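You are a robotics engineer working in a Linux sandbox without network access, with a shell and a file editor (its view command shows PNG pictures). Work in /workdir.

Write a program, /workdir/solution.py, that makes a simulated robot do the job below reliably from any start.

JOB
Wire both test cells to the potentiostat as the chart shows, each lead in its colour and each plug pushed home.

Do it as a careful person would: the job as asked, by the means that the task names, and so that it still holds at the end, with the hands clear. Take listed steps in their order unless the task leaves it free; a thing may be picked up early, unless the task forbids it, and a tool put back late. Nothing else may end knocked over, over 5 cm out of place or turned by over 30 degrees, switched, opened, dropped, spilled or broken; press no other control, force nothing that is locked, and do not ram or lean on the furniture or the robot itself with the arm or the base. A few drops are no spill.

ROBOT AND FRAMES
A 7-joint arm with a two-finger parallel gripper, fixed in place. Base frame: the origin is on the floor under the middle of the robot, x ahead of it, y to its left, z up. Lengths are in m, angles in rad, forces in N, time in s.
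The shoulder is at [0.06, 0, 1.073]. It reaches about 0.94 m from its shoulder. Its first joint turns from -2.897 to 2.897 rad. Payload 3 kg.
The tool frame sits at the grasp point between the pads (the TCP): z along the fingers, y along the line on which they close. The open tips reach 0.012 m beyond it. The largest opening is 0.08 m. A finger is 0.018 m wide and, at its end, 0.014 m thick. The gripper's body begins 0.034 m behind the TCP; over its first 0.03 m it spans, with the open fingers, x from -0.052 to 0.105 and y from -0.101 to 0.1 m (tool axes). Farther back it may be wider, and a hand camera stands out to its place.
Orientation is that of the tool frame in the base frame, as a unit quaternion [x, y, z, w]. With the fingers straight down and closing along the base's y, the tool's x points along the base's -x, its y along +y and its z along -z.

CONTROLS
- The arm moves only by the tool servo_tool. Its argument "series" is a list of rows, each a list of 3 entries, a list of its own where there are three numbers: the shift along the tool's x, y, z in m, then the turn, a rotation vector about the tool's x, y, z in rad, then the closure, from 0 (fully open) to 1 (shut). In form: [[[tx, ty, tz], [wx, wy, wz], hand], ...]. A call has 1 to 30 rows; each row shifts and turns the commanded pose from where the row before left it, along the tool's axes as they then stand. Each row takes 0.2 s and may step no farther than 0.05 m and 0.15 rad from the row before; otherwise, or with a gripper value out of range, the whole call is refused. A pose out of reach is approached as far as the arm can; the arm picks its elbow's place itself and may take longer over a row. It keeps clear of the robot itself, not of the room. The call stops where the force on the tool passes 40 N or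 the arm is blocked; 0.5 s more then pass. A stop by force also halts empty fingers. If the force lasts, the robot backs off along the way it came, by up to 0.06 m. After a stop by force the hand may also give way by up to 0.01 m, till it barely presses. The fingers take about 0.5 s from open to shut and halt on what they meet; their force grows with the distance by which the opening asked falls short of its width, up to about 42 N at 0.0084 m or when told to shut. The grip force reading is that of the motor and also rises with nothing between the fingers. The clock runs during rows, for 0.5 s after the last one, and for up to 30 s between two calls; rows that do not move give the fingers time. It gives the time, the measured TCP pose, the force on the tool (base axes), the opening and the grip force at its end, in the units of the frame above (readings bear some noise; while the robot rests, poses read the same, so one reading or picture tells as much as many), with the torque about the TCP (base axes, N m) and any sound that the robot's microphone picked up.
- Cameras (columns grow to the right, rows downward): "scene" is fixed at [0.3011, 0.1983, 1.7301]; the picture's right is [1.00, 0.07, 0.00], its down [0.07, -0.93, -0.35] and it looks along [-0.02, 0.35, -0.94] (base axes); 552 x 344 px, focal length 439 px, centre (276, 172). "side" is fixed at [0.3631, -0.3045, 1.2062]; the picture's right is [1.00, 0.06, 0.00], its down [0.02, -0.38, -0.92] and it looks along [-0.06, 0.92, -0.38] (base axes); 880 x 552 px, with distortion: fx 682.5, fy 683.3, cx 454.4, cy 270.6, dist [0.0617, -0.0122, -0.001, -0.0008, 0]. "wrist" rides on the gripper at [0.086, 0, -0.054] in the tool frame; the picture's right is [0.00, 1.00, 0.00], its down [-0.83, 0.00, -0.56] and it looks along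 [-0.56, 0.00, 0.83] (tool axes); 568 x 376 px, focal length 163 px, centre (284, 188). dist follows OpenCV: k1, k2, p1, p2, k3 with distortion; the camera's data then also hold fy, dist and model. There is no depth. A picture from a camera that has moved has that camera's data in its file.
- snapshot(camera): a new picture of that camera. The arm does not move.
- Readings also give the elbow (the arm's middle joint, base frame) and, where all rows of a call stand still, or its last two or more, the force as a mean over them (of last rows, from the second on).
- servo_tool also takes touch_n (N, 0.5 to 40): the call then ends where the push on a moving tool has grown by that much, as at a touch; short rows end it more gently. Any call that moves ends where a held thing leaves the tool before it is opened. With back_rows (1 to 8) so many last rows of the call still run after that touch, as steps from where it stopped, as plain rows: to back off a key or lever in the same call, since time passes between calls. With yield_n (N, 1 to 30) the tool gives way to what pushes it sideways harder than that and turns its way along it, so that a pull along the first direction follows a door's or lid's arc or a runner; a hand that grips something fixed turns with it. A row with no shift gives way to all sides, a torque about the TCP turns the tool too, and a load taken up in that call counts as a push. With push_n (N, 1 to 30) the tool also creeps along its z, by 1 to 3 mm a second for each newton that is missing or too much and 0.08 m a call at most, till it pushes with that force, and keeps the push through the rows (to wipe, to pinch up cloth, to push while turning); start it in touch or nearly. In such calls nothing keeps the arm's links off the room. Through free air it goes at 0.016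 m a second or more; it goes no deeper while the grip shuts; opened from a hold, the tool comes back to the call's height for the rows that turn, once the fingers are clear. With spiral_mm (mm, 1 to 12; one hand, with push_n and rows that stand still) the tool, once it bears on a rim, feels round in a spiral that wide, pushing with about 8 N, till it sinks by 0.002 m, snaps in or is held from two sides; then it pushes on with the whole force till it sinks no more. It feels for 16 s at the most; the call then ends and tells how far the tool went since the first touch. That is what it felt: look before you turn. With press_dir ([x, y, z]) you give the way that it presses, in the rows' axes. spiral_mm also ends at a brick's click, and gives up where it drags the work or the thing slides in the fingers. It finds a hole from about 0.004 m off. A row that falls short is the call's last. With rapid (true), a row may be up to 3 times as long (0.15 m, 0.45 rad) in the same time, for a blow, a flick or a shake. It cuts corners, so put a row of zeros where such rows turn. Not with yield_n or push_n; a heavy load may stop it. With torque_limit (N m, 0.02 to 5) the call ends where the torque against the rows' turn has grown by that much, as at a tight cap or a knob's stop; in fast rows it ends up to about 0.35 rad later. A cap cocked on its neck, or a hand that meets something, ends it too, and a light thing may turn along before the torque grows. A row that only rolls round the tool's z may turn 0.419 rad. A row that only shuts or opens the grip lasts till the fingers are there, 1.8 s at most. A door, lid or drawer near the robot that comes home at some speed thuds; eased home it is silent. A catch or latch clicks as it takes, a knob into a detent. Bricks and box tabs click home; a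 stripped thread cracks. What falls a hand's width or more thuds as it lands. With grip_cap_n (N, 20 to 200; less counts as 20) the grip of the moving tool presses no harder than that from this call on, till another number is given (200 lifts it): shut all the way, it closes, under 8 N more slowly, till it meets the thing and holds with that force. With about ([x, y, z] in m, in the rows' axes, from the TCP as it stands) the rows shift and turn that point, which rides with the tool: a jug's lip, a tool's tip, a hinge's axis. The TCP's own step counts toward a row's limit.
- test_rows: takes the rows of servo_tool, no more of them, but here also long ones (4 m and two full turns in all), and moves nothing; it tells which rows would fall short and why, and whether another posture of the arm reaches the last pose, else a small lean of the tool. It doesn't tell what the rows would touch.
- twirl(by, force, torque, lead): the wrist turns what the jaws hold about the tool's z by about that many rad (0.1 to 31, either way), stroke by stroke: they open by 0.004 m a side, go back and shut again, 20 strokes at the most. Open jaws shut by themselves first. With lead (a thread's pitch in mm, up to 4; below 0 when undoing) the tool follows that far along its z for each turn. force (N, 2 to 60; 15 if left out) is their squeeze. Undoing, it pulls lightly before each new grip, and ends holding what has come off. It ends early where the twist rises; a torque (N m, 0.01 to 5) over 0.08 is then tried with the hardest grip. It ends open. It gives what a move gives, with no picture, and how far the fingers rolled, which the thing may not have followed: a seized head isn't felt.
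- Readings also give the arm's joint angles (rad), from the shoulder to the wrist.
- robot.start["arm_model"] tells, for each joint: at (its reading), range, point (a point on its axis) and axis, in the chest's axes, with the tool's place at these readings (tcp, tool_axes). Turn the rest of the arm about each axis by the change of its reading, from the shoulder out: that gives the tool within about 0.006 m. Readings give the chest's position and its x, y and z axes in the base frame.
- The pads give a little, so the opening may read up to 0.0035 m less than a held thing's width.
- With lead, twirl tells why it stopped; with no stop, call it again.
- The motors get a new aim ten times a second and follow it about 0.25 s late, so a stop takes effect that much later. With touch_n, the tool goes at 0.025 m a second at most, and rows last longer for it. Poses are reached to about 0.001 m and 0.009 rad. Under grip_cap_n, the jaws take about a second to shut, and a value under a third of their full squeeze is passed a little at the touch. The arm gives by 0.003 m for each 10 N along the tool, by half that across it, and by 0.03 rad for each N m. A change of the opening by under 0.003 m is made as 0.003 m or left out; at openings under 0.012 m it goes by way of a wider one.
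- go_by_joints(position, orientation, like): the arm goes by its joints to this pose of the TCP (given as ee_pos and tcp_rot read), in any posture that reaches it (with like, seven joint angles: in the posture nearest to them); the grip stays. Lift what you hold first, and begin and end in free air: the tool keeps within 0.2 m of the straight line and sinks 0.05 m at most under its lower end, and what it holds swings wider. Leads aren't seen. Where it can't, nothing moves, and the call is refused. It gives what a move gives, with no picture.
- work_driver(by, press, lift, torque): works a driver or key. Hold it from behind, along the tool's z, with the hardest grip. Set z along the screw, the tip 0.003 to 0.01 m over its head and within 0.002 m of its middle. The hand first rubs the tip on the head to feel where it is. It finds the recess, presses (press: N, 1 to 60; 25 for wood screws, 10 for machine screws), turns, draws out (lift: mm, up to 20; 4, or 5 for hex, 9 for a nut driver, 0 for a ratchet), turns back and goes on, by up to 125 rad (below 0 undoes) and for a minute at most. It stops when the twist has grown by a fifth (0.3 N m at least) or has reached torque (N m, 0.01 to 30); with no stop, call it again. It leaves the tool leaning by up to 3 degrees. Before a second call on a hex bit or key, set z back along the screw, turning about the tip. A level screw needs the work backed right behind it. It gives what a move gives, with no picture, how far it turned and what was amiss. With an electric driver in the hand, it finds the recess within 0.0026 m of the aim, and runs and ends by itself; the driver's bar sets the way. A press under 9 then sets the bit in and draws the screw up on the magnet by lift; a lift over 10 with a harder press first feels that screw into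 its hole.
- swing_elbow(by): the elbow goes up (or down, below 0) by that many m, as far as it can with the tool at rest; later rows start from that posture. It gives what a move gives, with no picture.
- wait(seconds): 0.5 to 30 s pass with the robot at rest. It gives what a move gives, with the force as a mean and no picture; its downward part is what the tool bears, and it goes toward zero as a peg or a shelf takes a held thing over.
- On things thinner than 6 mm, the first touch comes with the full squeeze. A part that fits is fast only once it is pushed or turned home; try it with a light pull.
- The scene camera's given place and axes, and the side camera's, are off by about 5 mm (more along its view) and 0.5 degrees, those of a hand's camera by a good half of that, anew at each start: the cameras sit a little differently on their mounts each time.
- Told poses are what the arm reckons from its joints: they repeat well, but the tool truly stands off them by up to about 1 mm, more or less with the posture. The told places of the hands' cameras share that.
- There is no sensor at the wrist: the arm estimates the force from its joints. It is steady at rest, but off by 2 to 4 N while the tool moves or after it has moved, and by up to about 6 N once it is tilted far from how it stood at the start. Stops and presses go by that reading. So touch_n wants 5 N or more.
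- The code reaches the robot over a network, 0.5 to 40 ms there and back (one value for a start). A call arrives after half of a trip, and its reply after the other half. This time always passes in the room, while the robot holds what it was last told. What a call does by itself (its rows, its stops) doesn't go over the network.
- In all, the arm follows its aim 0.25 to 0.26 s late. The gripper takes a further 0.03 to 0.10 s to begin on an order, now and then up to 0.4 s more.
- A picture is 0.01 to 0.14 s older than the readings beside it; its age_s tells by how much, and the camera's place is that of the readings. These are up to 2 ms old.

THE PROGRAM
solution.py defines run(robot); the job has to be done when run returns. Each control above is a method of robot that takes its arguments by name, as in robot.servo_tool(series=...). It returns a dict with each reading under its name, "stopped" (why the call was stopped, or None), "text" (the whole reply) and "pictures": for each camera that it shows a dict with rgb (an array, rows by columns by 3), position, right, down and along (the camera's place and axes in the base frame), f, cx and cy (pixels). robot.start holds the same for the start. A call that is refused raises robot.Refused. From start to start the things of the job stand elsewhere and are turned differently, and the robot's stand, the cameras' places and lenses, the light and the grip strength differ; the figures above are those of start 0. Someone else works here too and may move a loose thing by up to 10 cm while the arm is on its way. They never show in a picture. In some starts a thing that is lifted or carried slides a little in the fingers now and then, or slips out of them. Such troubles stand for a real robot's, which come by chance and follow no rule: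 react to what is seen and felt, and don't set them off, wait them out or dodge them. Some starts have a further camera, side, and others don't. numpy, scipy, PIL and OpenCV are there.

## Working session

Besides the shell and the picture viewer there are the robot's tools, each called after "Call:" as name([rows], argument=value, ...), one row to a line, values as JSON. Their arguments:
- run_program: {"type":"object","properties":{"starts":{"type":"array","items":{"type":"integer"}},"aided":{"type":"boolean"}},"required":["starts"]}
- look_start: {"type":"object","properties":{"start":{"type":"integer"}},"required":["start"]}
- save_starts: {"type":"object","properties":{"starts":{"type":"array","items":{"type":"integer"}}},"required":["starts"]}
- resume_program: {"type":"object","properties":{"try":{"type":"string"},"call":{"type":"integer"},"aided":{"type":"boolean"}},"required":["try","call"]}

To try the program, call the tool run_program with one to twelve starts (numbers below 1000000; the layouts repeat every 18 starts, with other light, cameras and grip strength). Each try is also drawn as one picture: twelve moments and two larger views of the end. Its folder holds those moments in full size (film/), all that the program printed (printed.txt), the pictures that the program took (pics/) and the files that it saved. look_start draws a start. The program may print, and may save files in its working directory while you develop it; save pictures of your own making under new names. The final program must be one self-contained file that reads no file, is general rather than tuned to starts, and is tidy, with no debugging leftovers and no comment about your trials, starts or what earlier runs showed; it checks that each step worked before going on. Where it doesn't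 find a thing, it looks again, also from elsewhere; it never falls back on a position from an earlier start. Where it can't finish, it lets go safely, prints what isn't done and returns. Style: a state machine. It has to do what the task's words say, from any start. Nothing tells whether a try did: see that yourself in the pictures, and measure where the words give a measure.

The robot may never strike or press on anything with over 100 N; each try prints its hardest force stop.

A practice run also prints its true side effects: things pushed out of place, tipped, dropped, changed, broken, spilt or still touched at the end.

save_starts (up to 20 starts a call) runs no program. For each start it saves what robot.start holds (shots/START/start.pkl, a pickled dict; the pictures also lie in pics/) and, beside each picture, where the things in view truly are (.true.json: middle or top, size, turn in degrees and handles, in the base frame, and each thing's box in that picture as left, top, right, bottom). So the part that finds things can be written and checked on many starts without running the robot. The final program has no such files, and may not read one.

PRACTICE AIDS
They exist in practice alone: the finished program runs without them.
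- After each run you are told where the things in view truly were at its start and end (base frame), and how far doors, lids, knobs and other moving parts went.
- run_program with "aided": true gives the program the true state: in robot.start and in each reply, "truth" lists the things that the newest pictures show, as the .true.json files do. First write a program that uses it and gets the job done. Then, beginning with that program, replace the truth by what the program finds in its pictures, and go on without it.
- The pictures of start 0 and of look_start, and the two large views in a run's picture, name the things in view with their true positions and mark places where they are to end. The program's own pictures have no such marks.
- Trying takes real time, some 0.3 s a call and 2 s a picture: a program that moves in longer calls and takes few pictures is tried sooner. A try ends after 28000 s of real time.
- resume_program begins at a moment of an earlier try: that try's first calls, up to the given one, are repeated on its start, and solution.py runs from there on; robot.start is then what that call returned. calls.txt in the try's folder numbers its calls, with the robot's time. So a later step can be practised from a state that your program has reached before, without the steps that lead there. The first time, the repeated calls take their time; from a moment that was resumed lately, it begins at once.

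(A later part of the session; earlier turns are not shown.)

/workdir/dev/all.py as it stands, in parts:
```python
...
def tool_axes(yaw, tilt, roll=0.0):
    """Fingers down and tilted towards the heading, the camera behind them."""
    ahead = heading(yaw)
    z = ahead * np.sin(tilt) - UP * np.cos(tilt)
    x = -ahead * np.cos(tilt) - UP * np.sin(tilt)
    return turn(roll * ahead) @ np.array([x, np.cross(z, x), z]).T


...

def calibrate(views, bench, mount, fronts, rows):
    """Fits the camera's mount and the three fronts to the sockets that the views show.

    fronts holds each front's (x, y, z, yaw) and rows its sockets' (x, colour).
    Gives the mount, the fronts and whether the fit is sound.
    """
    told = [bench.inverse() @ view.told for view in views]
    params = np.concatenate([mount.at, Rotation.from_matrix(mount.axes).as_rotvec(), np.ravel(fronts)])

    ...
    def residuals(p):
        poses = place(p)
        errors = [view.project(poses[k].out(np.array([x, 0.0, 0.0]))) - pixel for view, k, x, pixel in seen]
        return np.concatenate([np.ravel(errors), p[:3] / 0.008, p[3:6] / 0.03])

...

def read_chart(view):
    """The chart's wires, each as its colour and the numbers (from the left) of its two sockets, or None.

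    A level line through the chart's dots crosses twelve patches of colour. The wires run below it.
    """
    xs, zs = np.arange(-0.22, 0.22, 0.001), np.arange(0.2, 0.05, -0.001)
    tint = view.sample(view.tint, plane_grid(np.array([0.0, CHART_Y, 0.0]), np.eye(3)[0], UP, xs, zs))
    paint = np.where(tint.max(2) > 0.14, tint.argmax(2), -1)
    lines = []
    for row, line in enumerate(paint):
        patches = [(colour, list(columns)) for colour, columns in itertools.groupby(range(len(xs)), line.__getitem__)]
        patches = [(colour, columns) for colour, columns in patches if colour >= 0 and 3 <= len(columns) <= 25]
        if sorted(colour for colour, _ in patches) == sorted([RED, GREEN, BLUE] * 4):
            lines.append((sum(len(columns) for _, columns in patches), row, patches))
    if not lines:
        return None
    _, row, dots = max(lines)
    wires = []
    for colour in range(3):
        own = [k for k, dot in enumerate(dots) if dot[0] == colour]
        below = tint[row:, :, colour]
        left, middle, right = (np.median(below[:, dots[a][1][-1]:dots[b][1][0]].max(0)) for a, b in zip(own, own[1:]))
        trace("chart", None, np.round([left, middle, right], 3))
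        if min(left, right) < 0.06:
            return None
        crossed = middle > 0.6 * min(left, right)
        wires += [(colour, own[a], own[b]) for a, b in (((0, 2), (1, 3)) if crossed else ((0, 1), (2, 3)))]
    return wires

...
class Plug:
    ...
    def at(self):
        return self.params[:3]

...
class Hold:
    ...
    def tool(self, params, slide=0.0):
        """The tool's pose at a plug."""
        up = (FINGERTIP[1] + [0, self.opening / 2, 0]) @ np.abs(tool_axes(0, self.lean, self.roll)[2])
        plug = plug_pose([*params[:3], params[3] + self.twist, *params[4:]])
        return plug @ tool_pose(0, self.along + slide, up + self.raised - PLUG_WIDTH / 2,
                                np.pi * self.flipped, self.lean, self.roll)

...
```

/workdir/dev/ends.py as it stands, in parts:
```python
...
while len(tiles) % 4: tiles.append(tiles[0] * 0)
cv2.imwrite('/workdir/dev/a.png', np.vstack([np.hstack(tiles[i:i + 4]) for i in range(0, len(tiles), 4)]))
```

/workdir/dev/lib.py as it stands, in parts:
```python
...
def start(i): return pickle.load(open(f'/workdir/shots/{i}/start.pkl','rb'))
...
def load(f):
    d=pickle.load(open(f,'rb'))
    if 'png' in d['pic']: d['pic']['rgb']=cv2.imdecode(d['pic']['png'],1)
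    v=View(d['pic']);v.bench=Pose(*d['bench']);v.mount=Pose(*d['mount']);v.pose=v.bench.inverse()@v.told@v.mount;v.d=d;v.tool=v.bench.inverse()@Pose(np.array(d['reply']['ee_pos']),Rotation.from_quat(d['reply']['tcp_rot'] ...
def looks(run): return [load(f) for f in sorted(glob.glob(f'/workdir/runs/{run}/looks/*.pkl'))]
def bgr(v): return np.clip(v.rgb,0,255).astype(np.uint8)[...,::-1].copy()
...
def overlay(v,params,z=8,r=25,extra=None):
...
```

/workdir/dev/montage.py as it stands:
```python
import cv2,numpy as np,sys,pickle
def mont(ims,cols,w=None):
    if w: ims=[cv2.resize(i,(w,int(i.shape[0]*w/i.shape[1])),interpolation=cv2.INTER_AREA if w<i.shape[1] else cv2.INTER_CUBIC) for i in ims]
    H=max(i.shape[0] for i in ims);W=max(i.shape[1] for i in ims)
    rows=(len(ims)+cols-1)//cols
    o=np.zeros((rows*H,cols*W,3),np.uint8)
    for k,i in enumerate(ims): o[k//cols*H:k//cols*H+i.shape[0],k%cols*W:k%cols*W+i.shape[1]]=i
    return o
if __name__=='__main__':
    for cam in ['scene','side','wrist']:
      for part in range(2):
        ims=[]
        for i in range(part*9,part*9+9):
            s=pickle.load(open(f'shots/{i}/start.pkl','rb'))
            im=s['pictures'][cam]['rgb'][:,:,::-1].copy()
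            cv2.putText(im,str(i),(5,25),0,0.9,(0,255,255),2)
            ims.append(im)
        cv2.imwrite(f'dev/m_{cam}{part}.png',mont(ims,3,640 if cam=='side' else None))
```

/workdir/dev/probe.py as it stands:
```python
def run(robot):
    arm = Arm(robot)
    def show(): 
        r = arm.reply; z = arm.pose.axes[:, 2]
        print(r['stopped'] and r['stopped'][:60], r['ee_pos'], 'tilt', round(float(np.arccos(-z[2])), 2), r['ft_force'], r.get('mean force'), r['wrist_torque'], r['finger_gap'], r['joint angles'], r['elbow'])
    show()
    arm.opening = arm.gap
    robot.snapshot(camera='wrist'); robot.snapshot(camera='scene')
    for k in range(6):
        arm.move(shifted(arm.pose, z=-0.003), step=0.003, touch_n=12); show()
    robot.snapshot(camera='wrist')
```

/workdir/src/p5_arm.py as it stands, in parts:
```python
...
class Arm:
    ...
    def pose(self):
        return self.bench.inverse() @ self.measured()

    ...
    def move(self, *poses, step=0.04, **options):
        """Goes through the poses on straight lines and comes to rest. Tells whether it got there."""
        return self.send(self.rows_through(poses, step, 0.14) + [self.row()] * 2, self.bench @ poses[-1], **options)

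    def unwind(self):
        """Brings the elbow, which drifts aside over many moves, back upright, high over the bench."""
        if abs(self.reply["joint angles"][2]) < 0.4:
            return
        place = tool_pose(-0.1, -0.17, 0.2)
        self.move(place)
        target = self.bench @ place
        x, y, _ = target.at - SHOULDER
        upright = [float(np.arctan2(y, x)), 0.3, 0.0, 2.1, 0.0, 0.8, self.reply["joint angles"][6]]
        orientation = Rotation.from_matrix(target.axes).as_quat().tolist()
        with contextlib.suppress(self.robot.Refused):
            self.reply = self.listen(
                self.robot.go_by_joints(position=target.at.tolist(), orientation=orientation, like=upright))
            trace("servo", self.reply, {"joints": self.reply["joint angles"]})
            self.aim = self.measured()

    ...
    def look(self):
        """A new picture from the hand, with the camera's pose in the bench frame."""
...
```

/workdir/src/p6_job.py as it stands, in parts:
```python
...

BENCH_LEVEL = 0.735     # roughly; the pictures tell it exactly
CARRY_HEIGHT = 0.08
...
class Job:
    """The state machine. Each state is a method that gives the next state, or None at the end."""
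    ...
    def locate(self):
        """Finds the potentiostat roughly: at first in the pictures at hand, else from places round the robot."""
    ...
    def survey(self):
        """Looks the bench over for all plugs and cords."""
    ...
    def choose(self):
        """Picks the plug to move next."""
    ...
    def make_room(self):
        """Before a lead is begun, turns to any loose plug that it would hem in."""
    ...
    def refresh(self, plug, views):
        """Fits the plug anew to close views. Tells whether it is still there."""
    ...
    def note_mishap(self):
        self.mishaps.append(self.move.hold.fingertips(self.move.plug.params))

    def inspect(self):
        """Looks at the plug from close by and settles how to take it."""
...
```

```bash
cd /workdir; sed -n 215,370p src/p4_plan.py
```

```text
    moves = []
    for lean, along in itertools.product((0.25, 0.35, 0.15, 0.45), (-0.003, -0.007, -0.011)):
        at_socket, roll = min((surroundings.cost(Hold(lean, along).tool([*socket.home[:5], roll]), 0.023)
                               + 3 * abs(roll), roll) for roll in (0.0, 0.15, -0.15, 0.3, -0.3))
        holds = [Hold(lean, along, raised, opening, twist) for raised in (LOW, HIGH) for opening, twist in OPENINGS]
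        if at_socket < np.inf:
            moves += [Move(at_socket + cost, plug, hold, np.r_[socket.home[:5], roll], socket)
                      for cost, hold in surroundings.ways_to_take([*plug.params[:5], 0], holds)]
    return sorted(moves, key=lambda move: move.cost)


def plan_rest(surroundings, plug, hold, start, sliding, wires=()):
    """The best place near start to lay the plug for taking it afresh, as (cost, params).

    wires lists the wires to keep clear of, each as a socket and the most that failing to do so costs.
    """
    best = (np.inf, None)
    yaws = {0.0, round(wrap(start[3]) / 2, 1), round(wrap(start[3]), 1), round(float(np.sign(wrap(start[3]))), 1)}
    for x, y, yaw in itertools.product(np.arange(-0.1, 0.11, 0.02), np.arange(-0.2, -0.07, 0.02), yaws):
        goal = np.array([start[0] + x, y, PLUG_WIDTH / 2, yaw, 0, 0])
        length = np.linalg.norm(goal[:2] - start[:2])
        cost = 25 * length + 1.5 * abs(yaw) + 100 * max(0, abs(goal[0] - 0.02) - 0.36) + 30 * max(0, -0.16 - y)
        cost += 10 * (sliding and length + 0.03 * abs(wrap(yaw - start[3])) < 0.025)
        if plug.mate:
            apart = np.linalg.norm(goal[:2] - plug.mate.at[:2])
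            cost += 60 * max(0, 0.08 - apart, apart - 0.2) + 60 * max(0, abs(goal[1] - plug.mate.at[1]) - 0.09)
        if cost < best[0]:
            cost += sum(np.clip(300 * (0.012 - clearance(goal, socket)), 0, most) for socket, most in wires)
        if cost < best[0] and sliding:
            cost += surroundings.snagging(start, goal) + surroundings.crowding(plug, goal)
        if cost > best[0]:
            continue
        for afresh in (Hold().tool(goal), Hold(along=-0.015).tool(goal)):
            caught = surroundings.catch(surroundings.cords_left, afresh, 0.036)
            cost += 0.5 * (caught + surroundings.cost(afresh, 0.036))
        way = np.linspace([*start[:3], wrap(start[3]), 0, 0], goal, 6)[1:] if sliding else [goal]
        if cost < best[0] and all(
                surroundings.cost(hold.tool(at), LET_GO_OPENING if at is goal else PLUG_WIDTH) < np.inf
                and not depths(surroundings.rigid, plug_points(at)).any() for at in way):
            best = (cost, goal)
    return best


def plan_shifts(surroundings, plug, wires=()):
    """The ways to draw the plug, by any part, to where it is easier to take."""
    holds = [Hold(lean, along, raised, opening, twist, roll=roll, flipped=flipped)
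             for lean in (0.05, 0.25, 0.42) for along in (-0.003, -0.014, -0.026, 0.012, 0.026)
             for raised in (LOW, HIGH) for opening, twist in OPENINGS
             for roll, flipped in ((0, False), (0, True), (0.2, False), (-0.2, False))
             if not roll or raised == LOW and along == -0.003 and lean < 0.3 and opening < 0.035]
    moves = []
    for cost, hold in sorted(surroundings.ways_to_take([*plug.params[:5], 0], holds), key=lambda way: way[0])[:6]:
        start = plug.params + [0, 0, 0, hold.twist, 0, 0]
        resting, goal = plan_rest(surroundings, plug, hold.shut(), start, True, wires)
        if resting < np.inf:
            moves.append(Move(cost + resting, plug, hold, goal))
    return moves


def plan_tugs(surroundings, plug):
    """The ways to pull the plug away from the instruments by its cord."""
    moves = []
    for k in range(4, min(30, len(plug.cord) - 2), 2) if plug.cord is not None else ():
        yaw = yaw_of(plug.cord[k - 2] - plug.cord[k + 2])
        spot = np.r_[plug.cord[k], PLUG_WIDTH / 2, yaw, 0, 0]
        away = np.r_[-unit(heading(0) + 0.7 * heading(yaw)), 0, 0, 0]
        leash = CORD_LENGTH - k * CORD_STEP - 0.02 if plug.mate.socket else np.inf
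        pulls = [pull for pull in np.arange(0.03, 0.085, 0.01) if (spot + pull * away)[1] > BENCH_EDGE + 0.03
                 and np.linalg.norm((spot + pull * away)[:2] - plug.cord[-1]) < leash]
        holds = [Hold(0.05, 0.0, 0.001, opening, twist, flipped=flipped) for flipped in (False, True)
                 for opening, twist in ((0.016, 0), (0.024, 0), (0.024, 0.4), (0.024, -0.4)) if pulls]
        for hold in holds:
            tools = [hold.tool(spot + pull * away) for pull in np.linspace(0, pulls[-1], 5)]
            cost = (TUG_COST + 50 * (0.08 - pulls[-1]) + hold.cost + surroundings.wariness(hold.fingertips(spot))
                    + max(surroundings.cost(tool, hold.opening) for tool in tools)
                    + surroundings.snagging(spot, spot + pulls[-1] * away)
                    + surroundings.catch(surroundings.cords_left, tools[0], hold.opening)
                    + 0.2 * sum(surroundings.catch(surroundings.cords_left, tool, 0.004) for tool in tools[1:]))
            if cost < np.inf:
                moves.append(Move(cost, Plug(plug.colour, spot, 0.0), hold,
                                  spot + pulls[-1] * away + [0, 0, 0, hold.twist, 0, 0], tug=True))
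    return moves


def taking_cost(surroundings, plug):
    """The cost of the easiest of the usual ways to take a plug."""
    holds = [Hold(lean, along, opening=opening, twist=twist)
             for lean in (0.25, 0.35) for along in (-0.003, -0.011) for opening, twist in OPENINGS]
    return min((cost for cost, _ in surroundings.ways_to_take([*plug.params[:5], 0], holds)), default=np.inf)


def first_end_harm(plug, socket, wired):
    """How much a lead is disturbed if this end is plugged in first.

    The springy cord shoves the other end if the plug comes towards it, and drags it, perhaps under
    the finished wires, if the plug goes far from it. Ends that change sides leave a curl in the cord.
    """
    side = np.sign(plug.mate.at[0] - plug.at[0])
    apart = side * (plug.mate.at[0] - socket.home[0])
    dragged_to = [socket.home[0] + side * 0.22, -0.08, 0, 0, 0, 0]
    curls = side * (socket.partner.home[0] - socket.home[0]) < 0
    return (200 * max(0, 0.09 - apart) + 100 * max(0, apart - 0.2) + 10 * curls
            + 15 * (apart > 0.22 and any(clearance(dragged_to, other) < 0 for other in wired)))


def distance_between(lead, wire):
    """How far a lead lies from a pair of sockets. An end that sticks in one of them brings it near."""
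    return (abs(sum(plug.at[0] for plug in lead) - sum(socket.home[0] for socket in wire)) / 2
            - 0.5 * sum(plug.socket in wire for plug in lead))


def assign_wires(plugs, sockets):
    """Gives each lead the wire of its colour that lies nearest, as a list of (two plugs, two sockets)."""
    assigned = []
    for colour in range(3):
        leads = [(plug, plug.mate) for plug in plugs
                 if plug.colour == colour and plug.mate and plug.at[0] < plug.mate.at[0]]
        wires = [(socket, socket.partner) for socket in sockets
                 if socket.colour == colour and socket.home[0] < socket.partner.home[0]]
        orders = itertools.permutations(wires, len(leads))
        assigned += zip(leads, min(orders, key=lambda order: sum(map(distance_between, leads, order))))
    return assigned


def find_tangle(plug, socket, plugs, sockets):
    """Where a lead that is not yet begun may be hooked into one that belongs to the other cell, or None."""
    if plug.cord is None or plug.mate.socket:
        return None
    for lead, wire in assign_wires(plugs, sockets):
        if plug not in lead and lead[0].cord is not None and wire[0].home[0] * socket.home[0] < 0:
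            touching = cKDTree(lead[0].cord).query(plug.cord)[0] < 0.006
            if touching.any():
                return plug.cord[touching].mean(0)
    return None


def open_tasks(plugs, sockets):
    """What could be done next, as (harm, plug, socket), the least harm first.

    A lead that is begun comes first, then the one that lies nearest its sockets. A loose plug whose cord
    could not be followed has no socket: it is only to be moved a little, which may uncover its mate.
    """
    taken = {plug.socket for plug in plugs}
    wired = [socket for socket in sockets if {socket, socket.partner} <= taken]
    tasks = [(40, plug, None) for plug in plugs if not plug.mate and not plug.socket]
    for lead, wire in assign_wires(plugs, sockets):
        for plug, socket in itertools.product(lead, wire):
            if plug.socket is socket and not socket.clicked:
                tasks.append((-20, plug, socket))
            elif socket in taken or plug.socket in wire:
                continue
            elif plug.socket or plug.mate.socket in wire:
                tasks.append((-10, plug, socket))
            elif not plug.mate.socket and socket.partner not in taken:
                tasks.append((first_end_harm(plug, socket, wired) + 40 * distance_between(lead, wire), plug, socket))
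    return sorted(tasks, key=lambda task: task[0])
```

```bash
cd /workdir; cat src/p3_survey.py
```

```text
# -------------------------------------------------------------------------------- survey

CELL = 0.002
GRID_X = np.arange(-0.46, 0.52, CELL)
GRID_Y = np.arange(-0.38, 0.14, CELL)
GRID_Z = np.arange(0.002, 0.075, CELL)
GRID_CORNER = np.array([GRID_X[0], GRID_Y[0]])
BENCH_EDGE = -0.31      # cords may hang over it
CORD_STEP = 0.005


def lookup(grid, points):
    """The values of a map of the bench under the points."""
    index = np.rint((points[..., :2] - GRID_CORNER) / CELL).astype(int)
    return grid[np.clip(index[..., 1], 0, len(GRID_Y) - 1), np.clip(index[..., 0], 0, len(GRID_X) - 1)]


def map_points():
    return np.stack(np.meshgrid(GRID_X, GRID_Y), -1)


class Hull:
    """The space before the instruments that every view shows as coloured."""

    def __init__(self):
        shape = (len(GRID_Z), np.sum(GRID_Y < -0.003), len(GRID_X))
        self.views = []
        self.seen = np.zeros(shape, np.uint8)
        self.empty = np.zeros(shape, bool)
        self.votes = np.zeros((*shape, 3), np.uint8)

    def add(self, view):
        self.views.append(view)
        paint = np.clip(np.minimum(view.tint / 0.24, view.chroma / 16), 0, 1)
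        if view.pose.at[2] < 0.18:
            paint = cv2.dilate(paint, cv2.getStructuringElement(cv2.MORPH_CROSS, (3, 3)))
        layers = np.dstack([paint, view.free])
        lens = np.array([[view.focal[0], 0, view.centre[0]], [0, view.focal[1], view.centre[1]], [0, 0, 1]])
        floor = map_points()[:self.seen.shape[1]] - view.pose.at[:2]
        near = np.linalg.norm(floor, axis=-1) < 2 * view.pose.at[2]
        depth = floor @ view.pose.axes[:2, 2]
        for level, z in enumerate(GRID_Z):
            plane = np.c_[np.eye(3)[:, :2] * CELL, np.array([*GRID_CORNER, z]) - view.pose.at]
            cut = cv2.warpPerspective(layers, lens @ view.pose.axes.T @ plane, near.shape[::-1],
                                      flags=cv2.INTER_LINEAR | cv2.WARP_INVERSE_MAP)
            valid = (cut[..., 3] > 0.99) & near & (depth + plane[2, 2] * view.pose.axes[2, 2] > 0.02)
            self.seen[level] += valid
            self.empty[level] |= valid & (cut[..., 0] + cut[..., 1] + cut[..., 2] < 0.4)
            self.votes[level] += valid[..., None] & (cut[..., :3] > 0.4)

    def thickness(self):
        """How full of any colour the space round each cell is."""
        return ndimage.uniform_filter((~self.empty & (self.seen >= 2)).astype(np.float32), (5, 7, 7), mode="constant")

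    def holds(self, colour, points):
        """How far the points lie in the colour (0 to 1). Those hidden by another colour count half."""
        index = np.rint((points - [*GRID_CORNER, GRID_Z[0]]) / CELL).astype(int)[:, ::-1]
        index = tuple(np.clip(index, 0, np.array(self.seen.shape) - 1).T)
        share = self.votes[..., colour][index] / np.maximum(self.seen[index], 1)
        return np.mean(~self.empty[index] * (0.5 + 0.5 * share))

    def points(self, colour):
        index = np.argwhere(self.solid(colour))
        return np.c_[GRID_X[index[:, 2]], GRID_Y[index[:, 1]], GRID_Z[index[:, 0]]]

    def solid(self, colour):
        """A mask [z, y, x] of the space that has the colour."""
        votes = self.votes[..., colour]
        return ~self.empty & (votes >= 2) & (2 * votes > self.seen)


@dataclass(eq=False)
class Socket:
    name: str
    colour: int
    home: np.ndarray
    partner: object = None
    clicked: bool = False
    depth: float = -BODY_LENGTH / 2     # where the middle of its plug was last seen

    @property
    def inward(self):
        """The way along x in which its partner lies."""
        return np.sign(self.partner.home[0] - self.home[0])


@dataclass(eq=False)
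class Plug:
    colour: int
    params: np.ndarray
    share: float
    socket: object = None
    mate: object = None
    cord: np.ndarray = None

    @property
    def pose(self):
        return plug_pose(self.params)

    @property
    def at(self):
        return self.params[:3]

    @property
    def yaw(self):
        return wrap(self.params[3])

    def on_axis(self, distance):
        return self.at + np.multiply.outer(distance, self.pose.axes[:, 1])

    def course(self):
        """Points (x, y) from the pin along the plug and as much of its cord as is known."""
        axis = self.on_axis(np.arange(BODY_LENGTH, -BODY_LENGTH / 2 - SLEEVE_LENGTH, -CORD_STEP))[:, :2]
        return axis if self.cord is None else np.r_[axis, self.cord]


def sleeve_lead(hull, plug):
    """How much more colour there is behind a plug, where its sleeve is, than ahead, where its bare pin is."""
    steps = BODY_LENGTH / 2 + np.linspace(0.004, SLEEVE_LENGTH, 4)
    return hull.holds(plug.colour, plug.on_axis(-steps)) - hull.holds(plug.colour, plug.on_axis(steps))


def face_forward(hull, plug):
    """Turns a plug round if its sleeve shows where the pin should be."""
    if sleeve_lead(hull, plug) < -0.15:
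        plug.params = plug.params * [1, 1, 1, 1, -1, -1] + [0, 0, 0, np.pi, 0, 0]


def refine_plug(views, colour, params, looseness=(0.01, 0.01, 0.006, 0.4, 0.2, 0.005)):
    """The plug that the nearest views show about params, or None."""
    corners = plug_pose(params).out(plug_corners())
    views = sorted((view for view in views if view.shows(corners)),
                   key=lambda view: np.linalg.norm(view.pose.at - params[:3]))[:4]
    return Plug(colour, *fit_plug(views, colour, params, np.array(looseness))) if views else None


def find_seated(hull, socket):
    """The plug that sticks in the socket, or None."""
    core = socket.home[:3] + np.mgrid[-2:3, -7:-2, -2:3].reshape(3, -1).T * CELL
    if hull.holds(socket.colour, core) < 0.6:
        return None
    looseness = (0.002, 0.01, 0.001, 0.05, 0.05, 0.1)
    fits = [refine_plug(hull.views, socket.colour, socket.home - [0, out, 0, 0, 0, 0], looseness) for out in (0, 0.006)]
    plug = max(filter(None, fits), key=lambda plug: plug.share, default=Plug(socket.colour, socket.home, 0.0))
    plug.socket = socket
    return plug


def fit_loose(hull, colour, body, earlier):
    """The plug that best explains the points of a thick part of the hull, or None.

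    Two plugs side by side make a square patch, so guesses to either side and crosswise are tried too.
    """
    middle = body.mean(0)
    yaws = np.arange(-1.6, 1.6, 0.1)
    inside = [np.sum((np.abs((body - middle) @ turn(yaw * UP))[:, :2] < [0.006, 0.017]).all(1)) for yaw in yaws]
    likeliest = yaws[np.argmax(inside)]
    guesses = [old.params for old in earlier if old.colour == colour and np.linalg.norm(old.at - middle) < 0.015]
    guesses += [np.r_[middle + turn(yaw * UP) @ [aside, ahead, 0], yaw, 0, 0]
                for yaw in (likeliest, likeliest + np.pi / 2)
                for aside, ahead in ((0, 0), (0.008, 0), (-0.008, 0), (0, 0.008), (0, -0.008))]
    best, most = None, 0.0
    for plug in filter(None, (refine_plug(hull.views, colour, guess) for guess in guesses)):
        merit = plug.share + 0.2 * abs(sleeve_lead(hull, plug))
        if plug.share > 0.25 and merit > most + 0.03:
            best, most = plug, merit
            if best.share > 0.7:
                break
    return best


def find_plugs(hull, colour, sockets, earlier):
    """The plugs of a colour: the thick parts of its space whose outline is that of a plug."""
    plugs = list(filter(None, (find_seated(hull, socket) for socket in sockets if socket.colour == colour)))
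    points = hull.points(colour)
    thickness = hull.thickness()[hull.solid(colour)]
    unclaimed = thickness > 0.5
    untried = (thickness > 0.6) & (points[:, 2] < 0.034)
    for _ in range(14):
        untried &= unclaimed
        if not untried.any() or sum(plug.share > 0.7 or plug.socket is not None for plug in plugs) >= 4:
            break
        seed = middle = points[np.argmax((thickness - 5 * points[:, 2]) * untried)]
        for _ in range(3):
            body = points[(np.linalg.norm(points - middle, axis=1) < 0.018) & unclaimed]
            middle = body.mean(0)
        untried &= np.minimum(*(np.linalg.norm(points - at, axis=1) for at in (middle, seed))) > 0.01
        plug = fit_loose(hull, colour, body, earlier)
        trace("cand", None, (colour, middle, plug and (plug.params, round(plug.share, 2))))
        if plug:
            face_forward(hull, plug)
            plugs.append(plug)
            unclaimed &= (np.abs(plug.pose.into(points)) > [0.01, 0.022, 0.014]).any(1)
    plugs.sort(key=lambda plug: (plug.socket is None, -plug.share))
    distinct = []
    for plug in plugs:
        if all(np.linalg.norm(plug.at - other.at) > 0.014 for other in distinct):
            distinct.append(plug)
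    return distinct[:4]


def follow_cord(toll, plug, others):
    """Follows a plug's cord over a map of tolls. Gives the cheapest (cost, path) to each other plug."""
    step, bends = CORD_STEP, np.array([-0.45, -0.25, -0.1, 0.0, 0.1, 0.25, 0.45])
    root = BODY_LENGTH / 2 + SLEEVE_LENGTH
    at, yaw, cost = plug.on_axis(-root)[None, :2], np.array([plug.yaw + np.pi]), np.zeros(1)
    history, ends = [], {other: (np.inf, 0, 0) for other in others}
    for count in range(1, int(1.25 * CORD_LENGTH / step)):
        parent = np.repeat(np.arange(len(at)), len(bends))
        bend = np.tile(bends, len(at))
        yaw = yaw[parent] + bend
        at = at[parent] + step * np.c_[-np.sin(yaw), np.cos(yaw)]
        cost = cost[parent] + 4 * bend ** 2 + lookup(toll, at)
        order = np.argsort(cost)
        keys = np.rint(at[order] / 0.0015) @ [1e5, 1e2] + np.rint(yaw[order] / 0.13) % 48
        keep = order[np.sort(np.unique(keys, return_index=True)[1])[:1200]]
        at, yaw, cost = at[keep], yaw[keep], cost[keep]
        history.append((at, parent[keep]))
        for other in others:
            total = (cost + np.sum((at - other.on_axis(-root)[:2]) ** 2, 1) / 0.003 ** 2
                     + 4 * wrap(yaw - other.yaw) ** 2 + ((count * step - CORD_LENGTH) / 0.012) ** 2)
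            ends[other] = min(ends[other], (total.min(), count, total.argmin()))
    found = {}
    for other, (total, count, index) in ends.items():
        path = []
        for at, parent in history[:count][::-1]:
            path.append(at[index])
            index = parent[index]
        found[other] = (total, np.array([plug.on_axis(-root)[:2], *path[::-1]]))
    return found


def pair_plugs(plugs, hull):
    """Sets the mate and cord of those of the plugs, all of one colour, that a cord joins.

    Once all four are found they are paired even where the cord was lost from sight. A finished wire
    that is seen whole is doubted only if the other pairing explains the cords far better.
    """
    own = hull.solid(plugs[0].colour).any(0)
    toll = np.minimum(ndimage.distance_transform_edt(~own) ** 2 / 3, 3)
    unknown = (hull.seen[1] < 2) | (~hull.empty & (hull.seen >= 2)).any(0) | (GRID_Y[:len(own), None] < BENCH_EDGE)
    toll = np.where(unknown, np.minimum(toll, 0.5), toll) + 0.3 * (1 - ndimage.gaussian_filter(own.astype(float), 1))
    toll = np.pad(toll, ((0, len(GRID_Y) - len(toll)), (0, 0)), constant_values=3)
    links = {}
    for k, plug in enumerate(plugs[:-1]):
        links.update({(plug, other): link for other, link in follow_cord(toll, plug, plugs[k + 1:]).items()})
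    pixels = map_points()[:len(own)][own]
    options = []
    for pairs in itertools.combinations(links, len(plugs) // 2):
        if len(set(sum(pairs, ()))) == 2 * len(pairs):
            paths = np.concatenate([links[pair][1] for pair in pairs])
            missed = np.sum(cKDTree(paths).query(pixels)[0] > 0.007)
            costs = [min(links[a, b][0], 400 + 2000 * np.linalg.norm(a.at - b.at)) for a, b in pairs]
            finished = sum(a.socket is not None and a.socket.partner is b.socket and links[a, b][0] < 60
                           for a, b in pairs)
            options.append((sum(costs) + 0.15 * missed - 500 * finished, pairs))
    options.sort(key=lambda option: option[0])
    trace("pairs", None, (plugs[0].colour, [(round(float(c), 1), [round(float(links[p][0]), 1) for p in ps], [len(links[p][1]) for p in ps]) for c, ps in options]))
    for first, second in options[0][1]:
        cost, path = links[first, second]
        if cost < 400:
            first.cord, second.cord = path, path[::-1]
        if cost < 400 or len(plugs) == 4:
            first.mate, second.mate = second, first


def furniture_map(cell_fronts):
    """The heights of the instruments, and of what stands round the bench, with a little room to spare."""
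    x, y = np.moveaxis(map_points(), -1, 0)
    heights = np.where((np.abs(x) < 0.147) & (y > -0.003), 0.087, 0.0)
    for front in cell_fronts:
        across, deep = x - front.at[0], y - front.at[1]
        heights[(np.abs(across) < 0.067) & (deep > -0.003)] = 0.082
        heights[np.hypot(across, deep - 0.058) < 0.037] = 0.092
        heights[np.hypot(across, deep - 0.058) < 0.033] = 0.2
    heights[(x < -0.42) & (y < -0.22)] = 0.5
    return heights
```

```bash
cd /workdir; cat > dev/offline.py <<'E'
"""Replays the perception of a final-build run from its saved pictures."""
from lib import *
import json, lib
class Tape:
    class Refused(Exception): pass
    def __init__(self, run):
        d = f'/workdir/runs/{run}'
        self.calls = [l.split() for l in open(d + '/calls.txt')]
        self.snaps = [int(c[0]) for c in self.calls if c[3] == 'snapshot']
        self.files = sorted(glob.glob(d + '/pics/*_wrist.png'), key=lambda p: int(p.split('/')[-1].split('_')[0]))
        self.start = dict(pictures={n: self.pic(f'{d}/pics/000_{n}.png') for n in ('wrist', 'scene', 'side') if os.path.exists(f'{d}/pics/000_{n}.png')})
        self.start.update(self.reading(self.start['pictures']['wrist']))
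        self.k = 1
    def pic(self, f):
        p = json.load(open(f[:-3] + 'json')); p['rgb'] = cv2.imread(f)[..., ::-1].copy(); return p
    def reading(self, p):
        cam = np.array([p['right'], p['down'], p['along']]).T
        s = 0.56 / np.hypot(.56, .83); c = np.sqrt(1 - s * s)
        R = Rotation.from_matrix(cam @ np.array([[0, 1, 0], [-c, 0, -s], [-s, 0, c]]))
        return {'ee_pos': np.array(p['position']) - R.apply([0.086, 0, -0.054]), 'tcp_rot': R.as_quat(), 'finger_gap': 0.08, 'stopped': None, 'joint angles': [0] * 7}
    def seek(self, call): self.k = self.snaps.index(call) + 1
    def snapshot(self, camera):
        p = self.pic(self.files[self.k]); self.k += 1
        self.arm.reply = dict(self.reading(p), finger_gap=self.arm.opening)
        return dict(pictures={'wrist': p})
    def test_rows(self, series): return {'text': 'ok'}
def begin(run, quiet=('look', 'cand', 'chart', 'study', 'pairs', 'test', 'survey')):
    tape = Tape(run); job = Job(tape); tape.arm = job.arm
    job.arm.move = lambda *a, **k: True
    lib.trace = lambda kind, r, x=None: kind in quiet or print(kind, x)
    s = job.locate(); s = s()
    return tape, job
E
cat > dev/t25.py <<'E'
from offline import *
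tape, job = begin('030_start404')
print(job.arm.bench.at, job.arm.mount.at)
for take in (326, 349, 372, 443):
    i = tape.snaps.index(take); tape.seek(tape.snaps[i - 8])
    job.survey()
    for s in job.sockets: s.clicked = any(p.socket is s for p in job.plugs)
    for p in job.plugs:
        if not p.socket: print('  plug', p.colour, p.params, round(p.share, 2))
    job.choose(); job.make_room(); job.inspect()
    plug, hold = job.move.plug, job.move.hold
    job.arm.opening = .05
    v = job.arm.look(); print('tool', job.arm.pose.at, 'planned', hold.tool(plug.params, hold.slide).at)
    job.refresh(plug, [v]); job.refresh(plug, [v, *job.hull.views[-2:]])
    print('final', plug.params, hold.tool(plug.params, hold.slide).at); job.note_mishap()
cv2.imwrite('/workdir/dev/a.png', np.hstack([overlay(w, plug.params) for w in (v, *job.hull.views[-2:])]))
E
cd dev; python t25.py 2>&1 | cut -c1-250
```

```text
calib (75, np.float64(0.14542590871488006), array([-0.0003, -0.0006,  0.0023,  0.0068, -0.0005, -0.0032, -0.2646, -0.0022,  0.0404,  0.0057,  0.0006, -0.0008,  0.0405,  0.0053,  0.2658,  0.0005,  0.0405,  0.006 ]))
sockets [[-0.2652 -0.015   0.045 ]
 [-0.04   -0.015   0.045 ]
 [ 0.2652 -0.015   0.045 ]]
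[0.6247 0.3161 0.7356] [-0.0003 -0.0006  0.0023]
  plug 0 [-0.2544 -0.1444  0.009   1.1851 -0.0619  0.0006] 0.8
  plug 0 [-0.3231 -0.1898  0.0089  0.9013 -0.0426 -0.0001] 0.68
  plug 1 [ 0.3708 -0.1351  0.0078 -0.0579 -0.0112 -0.0003] 0.77
  plug 1 [ 0.3317 -0.1533  0.0075 -0.2826 -0.015  -0.    ] 0.74
  plug 2 [ 0.107  -0.1905  0.0079  0.5499 -0.0053  0.    ] 0.88
  plug 2 [ 0.1521 -0.1311  0.008   0.524   0.0025  0.    ] 0.57
harm (np.float64(2.5), 0)
task (array([ 0.1521, -0.1311,  0.008 ,  0.524 ,  0.0025,  0.    ]), 'blue socket 12', (np.float64(7.09), Hold(lean=0.25, along=-0.003, raised=0.0045, opening=0.034, twist=0.2, slide=np.float64(-0.04), roll=0.0, flipped=False), array([ 0.3052, -0.015
refresh (array([ 0.0004,  0.0006, -0.0008, -0.0099,  0.0031,  0.0002]), np.float64(0.56))
task (array([ 0.1525, -0.1305,  0.008 ,  0.5141,  0.    ,  0.    ]), 'blue socket 12', (np.float64(5.6), Hold(lean=0.25, along=-0.007, raised=0.0045, opening=0.03, twist=0, slide=np.float64(-0.05), roll=0.0, flipped=False), array([ 0.3052, -0.015 ,  
move (array([ 0.1525, -0.1305,  0.008 ,  0.5141,  0.    ,  0.    ]), 'blue socket 12', np.float64(5.603786076032889), Hold(lean=0.25, along=-0.007, raised=0.0045, opening=0.03, twist=0, slide=np.float64(-0.05), roll=0.0, flipped=False), array([ 0.305
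tool [ 0.1799 -0.1808  0.0726] planned [ 0.1806 -0.1801  0.0184]
refresh (array([-0.0094,  0.0192, -0.0136,  0.0094,  0.1424,  0.0001]), np.float64(0.72))
refresh (array([-0.0009,  0.0016, -0.0016, -0.0304,  0.0538,  0.0001]), np.float64(0.28))
final [ 0.1422 -0.1097 -0.0072  0.493   0.1962  0.    ] [ 0.1696 -0.1607 -0.0081]
  plug 0 [-0.3229 -0.1888  0.0083  0.8961 -0.0301 -0.    ] 0.86
  plug 0 [-0.2542 -0.1436  0.009   1.1813 -0.1006  0.0013] 0.82
  plug 1 [ 0.3325 -0.153   0.0071 -0.2855 -0.0219 -0.0001] 0.82
  plug 1 [ 0.372  -0.1348  0.007  -0.0635 -0.0167 -0.0003] 0.81
  plug 2 [ 0.1076 -0.1901  0.0077  0.5454 -0.0028 -0.    ] 0.9
  plug 2 [ 0.1529 -0.1308  0.0077  0.5101 -0.0246  0.    ] 0.59
harm (np.float64(2.5), 0)
task (array([ 0.1529, -0.1308,  0.0077,  0.5101, -0.0246,  0.    ]), 'blue socket 12', (np.float64(6.28), Hold(lean=0.45, along=-0.007, raised=0.0015, opening=0.034, twist=0.2, slide=np.float64(-0.04), roll=0.0, flipped=False), array([ 0.3052, -0.015
refresh (array([-0.0003, -0.0002,  0.0003, -0.0014,  0.0088,  0.    ]), np.float64(0.59))
task (array([ 0.1527, -0.1309,  0.008 ,  0.5087,  0.    ,  0.    ]), 'blue socket 12', (np.float64(5.52), Hold(lean=0.25, along=-0.007, raised=0.0045, opening=0.03, twist=0, slide=np.float64(-0.05), roll=0.0, flipped=False), array([ 0.3052, -0.015 , 
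move (array([ 0.1527, -0.1309,  0.008 ,  0.5087,  0.    ,  0.    ]), 'blue socket 12', np.float64(5.516596040745477), Hold(lean=0.25, along=-0.007, raised=0.0045, opening=0.03, twist=0, slide=np.float64(-0.05), roll=0.0, flipped=False), array([ 0.305
tool [ 0.18   -0.1814  0.0739] planned [ 0.1804 -0.1807  0.0184]
refresh (array([-0.0097,  0.0201, -0.0136,  0.0146,  0.1393,  0.0001]), np.float64(0.67))
refresh (array([-0.0007,  0.0007, -0.0006, -0.0255,  0.0216,  0.0009]), np.float64(0.25))
final [ 0.1423 -0.1102 -0.0063  0.4978  0.161   0.    ] [ 0.17   -0.1611 -0.0052]
  plug 0 [-0.2543 -0.1437  0.0089  1.1808 -0.0832  0.0018] 0.86
  plug 0 [-0.323  -0.1887  0.0086  0.9013 -0.049  -0.    ] 0.82
  plug 1 [ 0.3327 -0.1532  0.0069 -0.275  -0.0119  0.0001] 0.78
  plug 1 [ 0.3719 -0.135   0.0072 -0.0703 -0.0221 -0.0005] 0.77
  plug 2 [ 0.1077 -0.1902  0.0076  0.5459 -0.0075 -0.    ] 0.91
  plug 2 [ 0.1536 -0.1302  0.0071  0.6081  0.0317  0.0004] 0.55
harm (np.float64(2.5), 0)
task (array([ 0.1536, -0.1302,  0.0071,  0.6081,  0.0317,  0.0004]), 'blue socket 12', (np.float64(7.12), Hold(lean=0.35, along=-0.003, raised=0.0045, opening=0.03, twist=0, slide=np.float64(-0.05), roll=0.0, flipped=False), array([ 0.3052, -0.015 , 
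refresh (array([-0.001 , -0.0008,  0.0007, -0.0985, -0.0265, -0.0003]), np.float64(0.61))
task (array([ 0.1525, -0.131 ,  0.008 ,  0.5096,  0.    ,  0.    ]), 'blue socket 12', (np.float64(5.42), Hold(lean=0.25, along=-0.007, raised=0.0045, opening=0.03, twist=0, slide=np.float64(-0.05), roll=0.0, flipped=False), array([ 0.3052, -0.015 , 
move (array([ 0.1525, -0.131 ,  0.008 ,  0.5096,  0.    ,  0.    ]), 'blue socket 12', np.float64(5.418643818104878), Hold(lean=0.25, along=-0.007, raised=0.0045, opening=0.03, twist=0, slide=np.float64(-0.05), roll=0.0, flipped=False), array([ 0.305
tool [ 0.1804 -0.1814  0.0741] planned [ 0.1803 -0.1808  0.0184]
refresh (array([-0.0102,  0.0219, -0.0146,  0.0219,  0.142 ,  0.0001]), np.float64(0.7))
refresh (array([ 0.0005, -0.0023,  0.0012, -0.031 ,  0.0019,  0.001 ]), np.float64(0.24))
final [ 0.1429 -0.1114 -0.0054  0.5004  0.1439  0.    ] [ 0.1707 -0.1622 -0.0033]
  plug 0 [-0.3228 -0.1887  0.0082  0.8999 -0.042   0.    ] 0.87
  plug 0 [-0.2541 -0.1436  0.0087  1.1812 -0.09    0.0023] 0.82
  plug 1 [ 0.3325 -0.1535  0.0072 -0.2706  0.002   0.0004] 0.79
  plug 1 [ 0.3719 -0.1352  0.0073 -0.0806 -0.0217 -0.0006] 0.79
  plug 2 [ 0.1077 -0.1902  0.0076  0.5447 -0.0042 -0.0001] 0.87
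  plug 2 [ 0.1531 -0.1308  0.0078  0.5325 -0.0065  0.0004] 0.59
harm (np.float64(2.5), 0)
task (array([ 0.1531, -0.1308,  0.0078,  0.5325, -0.0065,  0.0004]), 'blue socket 12', (np.float64(6.21), Hold(lean=0.25, along=-0.007, raised=0.0045, opening=0.03, twist=0, slide=np.float64(-0.04), roll=0.0, flipped=False), array([ 0.3052, -0.015 , 
refresh (array([-0.0004,  0.0002, -0.0008, -0.0248, -0.0043, -0.0004]), np.float64(0.57))
task (array([ 0.1527, -0.1305,  0.008 ,  0.5077,  0.    ,  0.    ]), 'blue socket 12', (np.float64(5.4), Hold(lean=0.25, along=-0.007, raised=0.0045, opening=0.03, twist=0, slide=np.float64(-0.04), roll=0.0, flipped=False), array([ 0.3052, -0.015 ,  
move (array([ 0.1527, -0.1305,  0.008 ,  0.5077,  0.    ,  0.    ]), 'blue socket 12', np.float64(5.396307330385527), Hold(lean=0.25, along=-0.007, raised=0.0045, opening=0.03, twist=0, slide=np.float64(-0.04), roll=0.0, flipped=False), array([ 0.305
tool [ 0.1756 -0.1724  0.0735] planned [ 0.1755 -0.1716  0.0184]
refresh (array([-0.0096,  0.0201, -0.015 ,  0.0244,  0.1898,  0.0001]), np.float64(0.76))
refresh (array([-0.0001, -0.0007,  0.0001, -0.0228,  0.0241,  0.0011]), np.float64(0.24))
final [ 0.143  -0.1111 -0.007   0.5093  0.2139  0.    ] [ 0.1665 -0.1531 -0.0068]
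```

```bash
cd /workdir/dev; cat > t26.py <<'E'
from offline import *
import inspect
src = lib._src[lib._src.index('def calibrate'):lib._src.index('def read_chart')]
src = src.replace("p[:3] / 0.008, p[3:6] / 0.03]", "p[:3] / 0.008, p[3:6] / 0.03, [(p[8::4].mean() + bench.at[2] - 0.78) / 0.00002]]").replace('def calibrate', 'def calibrate2')
exec(src, vars(lib))
first = lib.calibrate
for run in sys.argv[1:]:
    out = []
    for f in (first, lib.calibrate2):
        lib.calibrate = f
        tape, job = begin(run, quiet=('look', 'cand', 'chart', 'study', 'calib', 'sockets'))
        out.append((job.arm.bench.at, job.arm.mount.at, Rotation.from_matrix(job.arm.mount.axes).as_rotvec()))
    s = 0.56 / np.hypot(.56, .83); c = np.sqrt(1 - s * s)
    cam = tool_axes(0, 0.25) @ np.array([[0, 1, 0], [-c, 0, -s], [-s, 0, c]]).T
    print(run, 'bench', out[0][0], 'd', 1e3 * job.arm.bench.axes.T @ (out[1][0] - out[0][0]), 'mount d (bench axes)', 1e3 * cam @ (out[1][1] - out[0][1]), 'rot', 1e3 * (out[1][2] - out[0][2]))
E
python t26.py 030_start408 030_start404 030_start402 030_start403 030_start405 030_start406 030_start410 030_start401 030_start407 2>&1 | cut -c1-250
```

```text
030_start408 bench [0.626  0.2661 0.733 ] d [-0.0307  0.0836  2.0303] mount d (bench axes) [0.1117 0.3704 2.0058] rot [ 1.2491  0.3347 -0.3111]
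030_start404 bench [0.6247 0.3161 0.7356] d [ 0.0132 -0.0352 -0.5521] mount d (bench axes) [-0.0336 -0.1076 -0.5312] rot [-0.2882 -0.1204  0.1216]
030_start402 bench [0.6247 0.3155 0.7346] d [-0.0218  0.0244  0.414 ] mount d (bench axes) [0.0272 0.0909 0.4106] rot [ 0.3341  0.1305 -0.0959]
030_start403 bench [0.6762 0.3159 0.735 ] d [-0.0005  0.0008  0.02  ] mount d (bench axes) [0.0015 0.0031 0.0191] rot [ 0.0066  0.0051 -0.0042]
030_start405 bench [ 0.6302 -0.255   0.7348] d [-0.0035  0.0176  0.2309] mount d (bench axes) [0.0176 0.049  0.2231] rot [ 0.1307  0.054  -0.0452]
030_start406 bench [0.2912 0.5933 0.7343] d [-0.0133  0.0529  0.7131] mount d (bench axes) [0.0573 0.1532 0.6993] rot [ 0.4281  0.1774 -0.1447]
030_start410 bench [0.6258 0.2659 0.735 ] d [-0.0002  0.0004  0.0119] mount d (bench axes) [0.001  0.0019 0.0114] rot [ 0.004   0.0031 -0.0025]
030_start401 bench [0.3951 0.5579 0.7347] d [-0.0012  0.0166  0.2936] mount d (bench axes) [0.024  0.0572 0.2868] rot [ 0.1665  0.0649 -0.058 ]
030_start407 bench [0.3252 0.5578 0.7343] d [-0.012   0.0507  0.7036] mount d (bench axes) [0.0511 0.1462 0.6857] rot [ 0.4093  0.1607 -0.1443]
```

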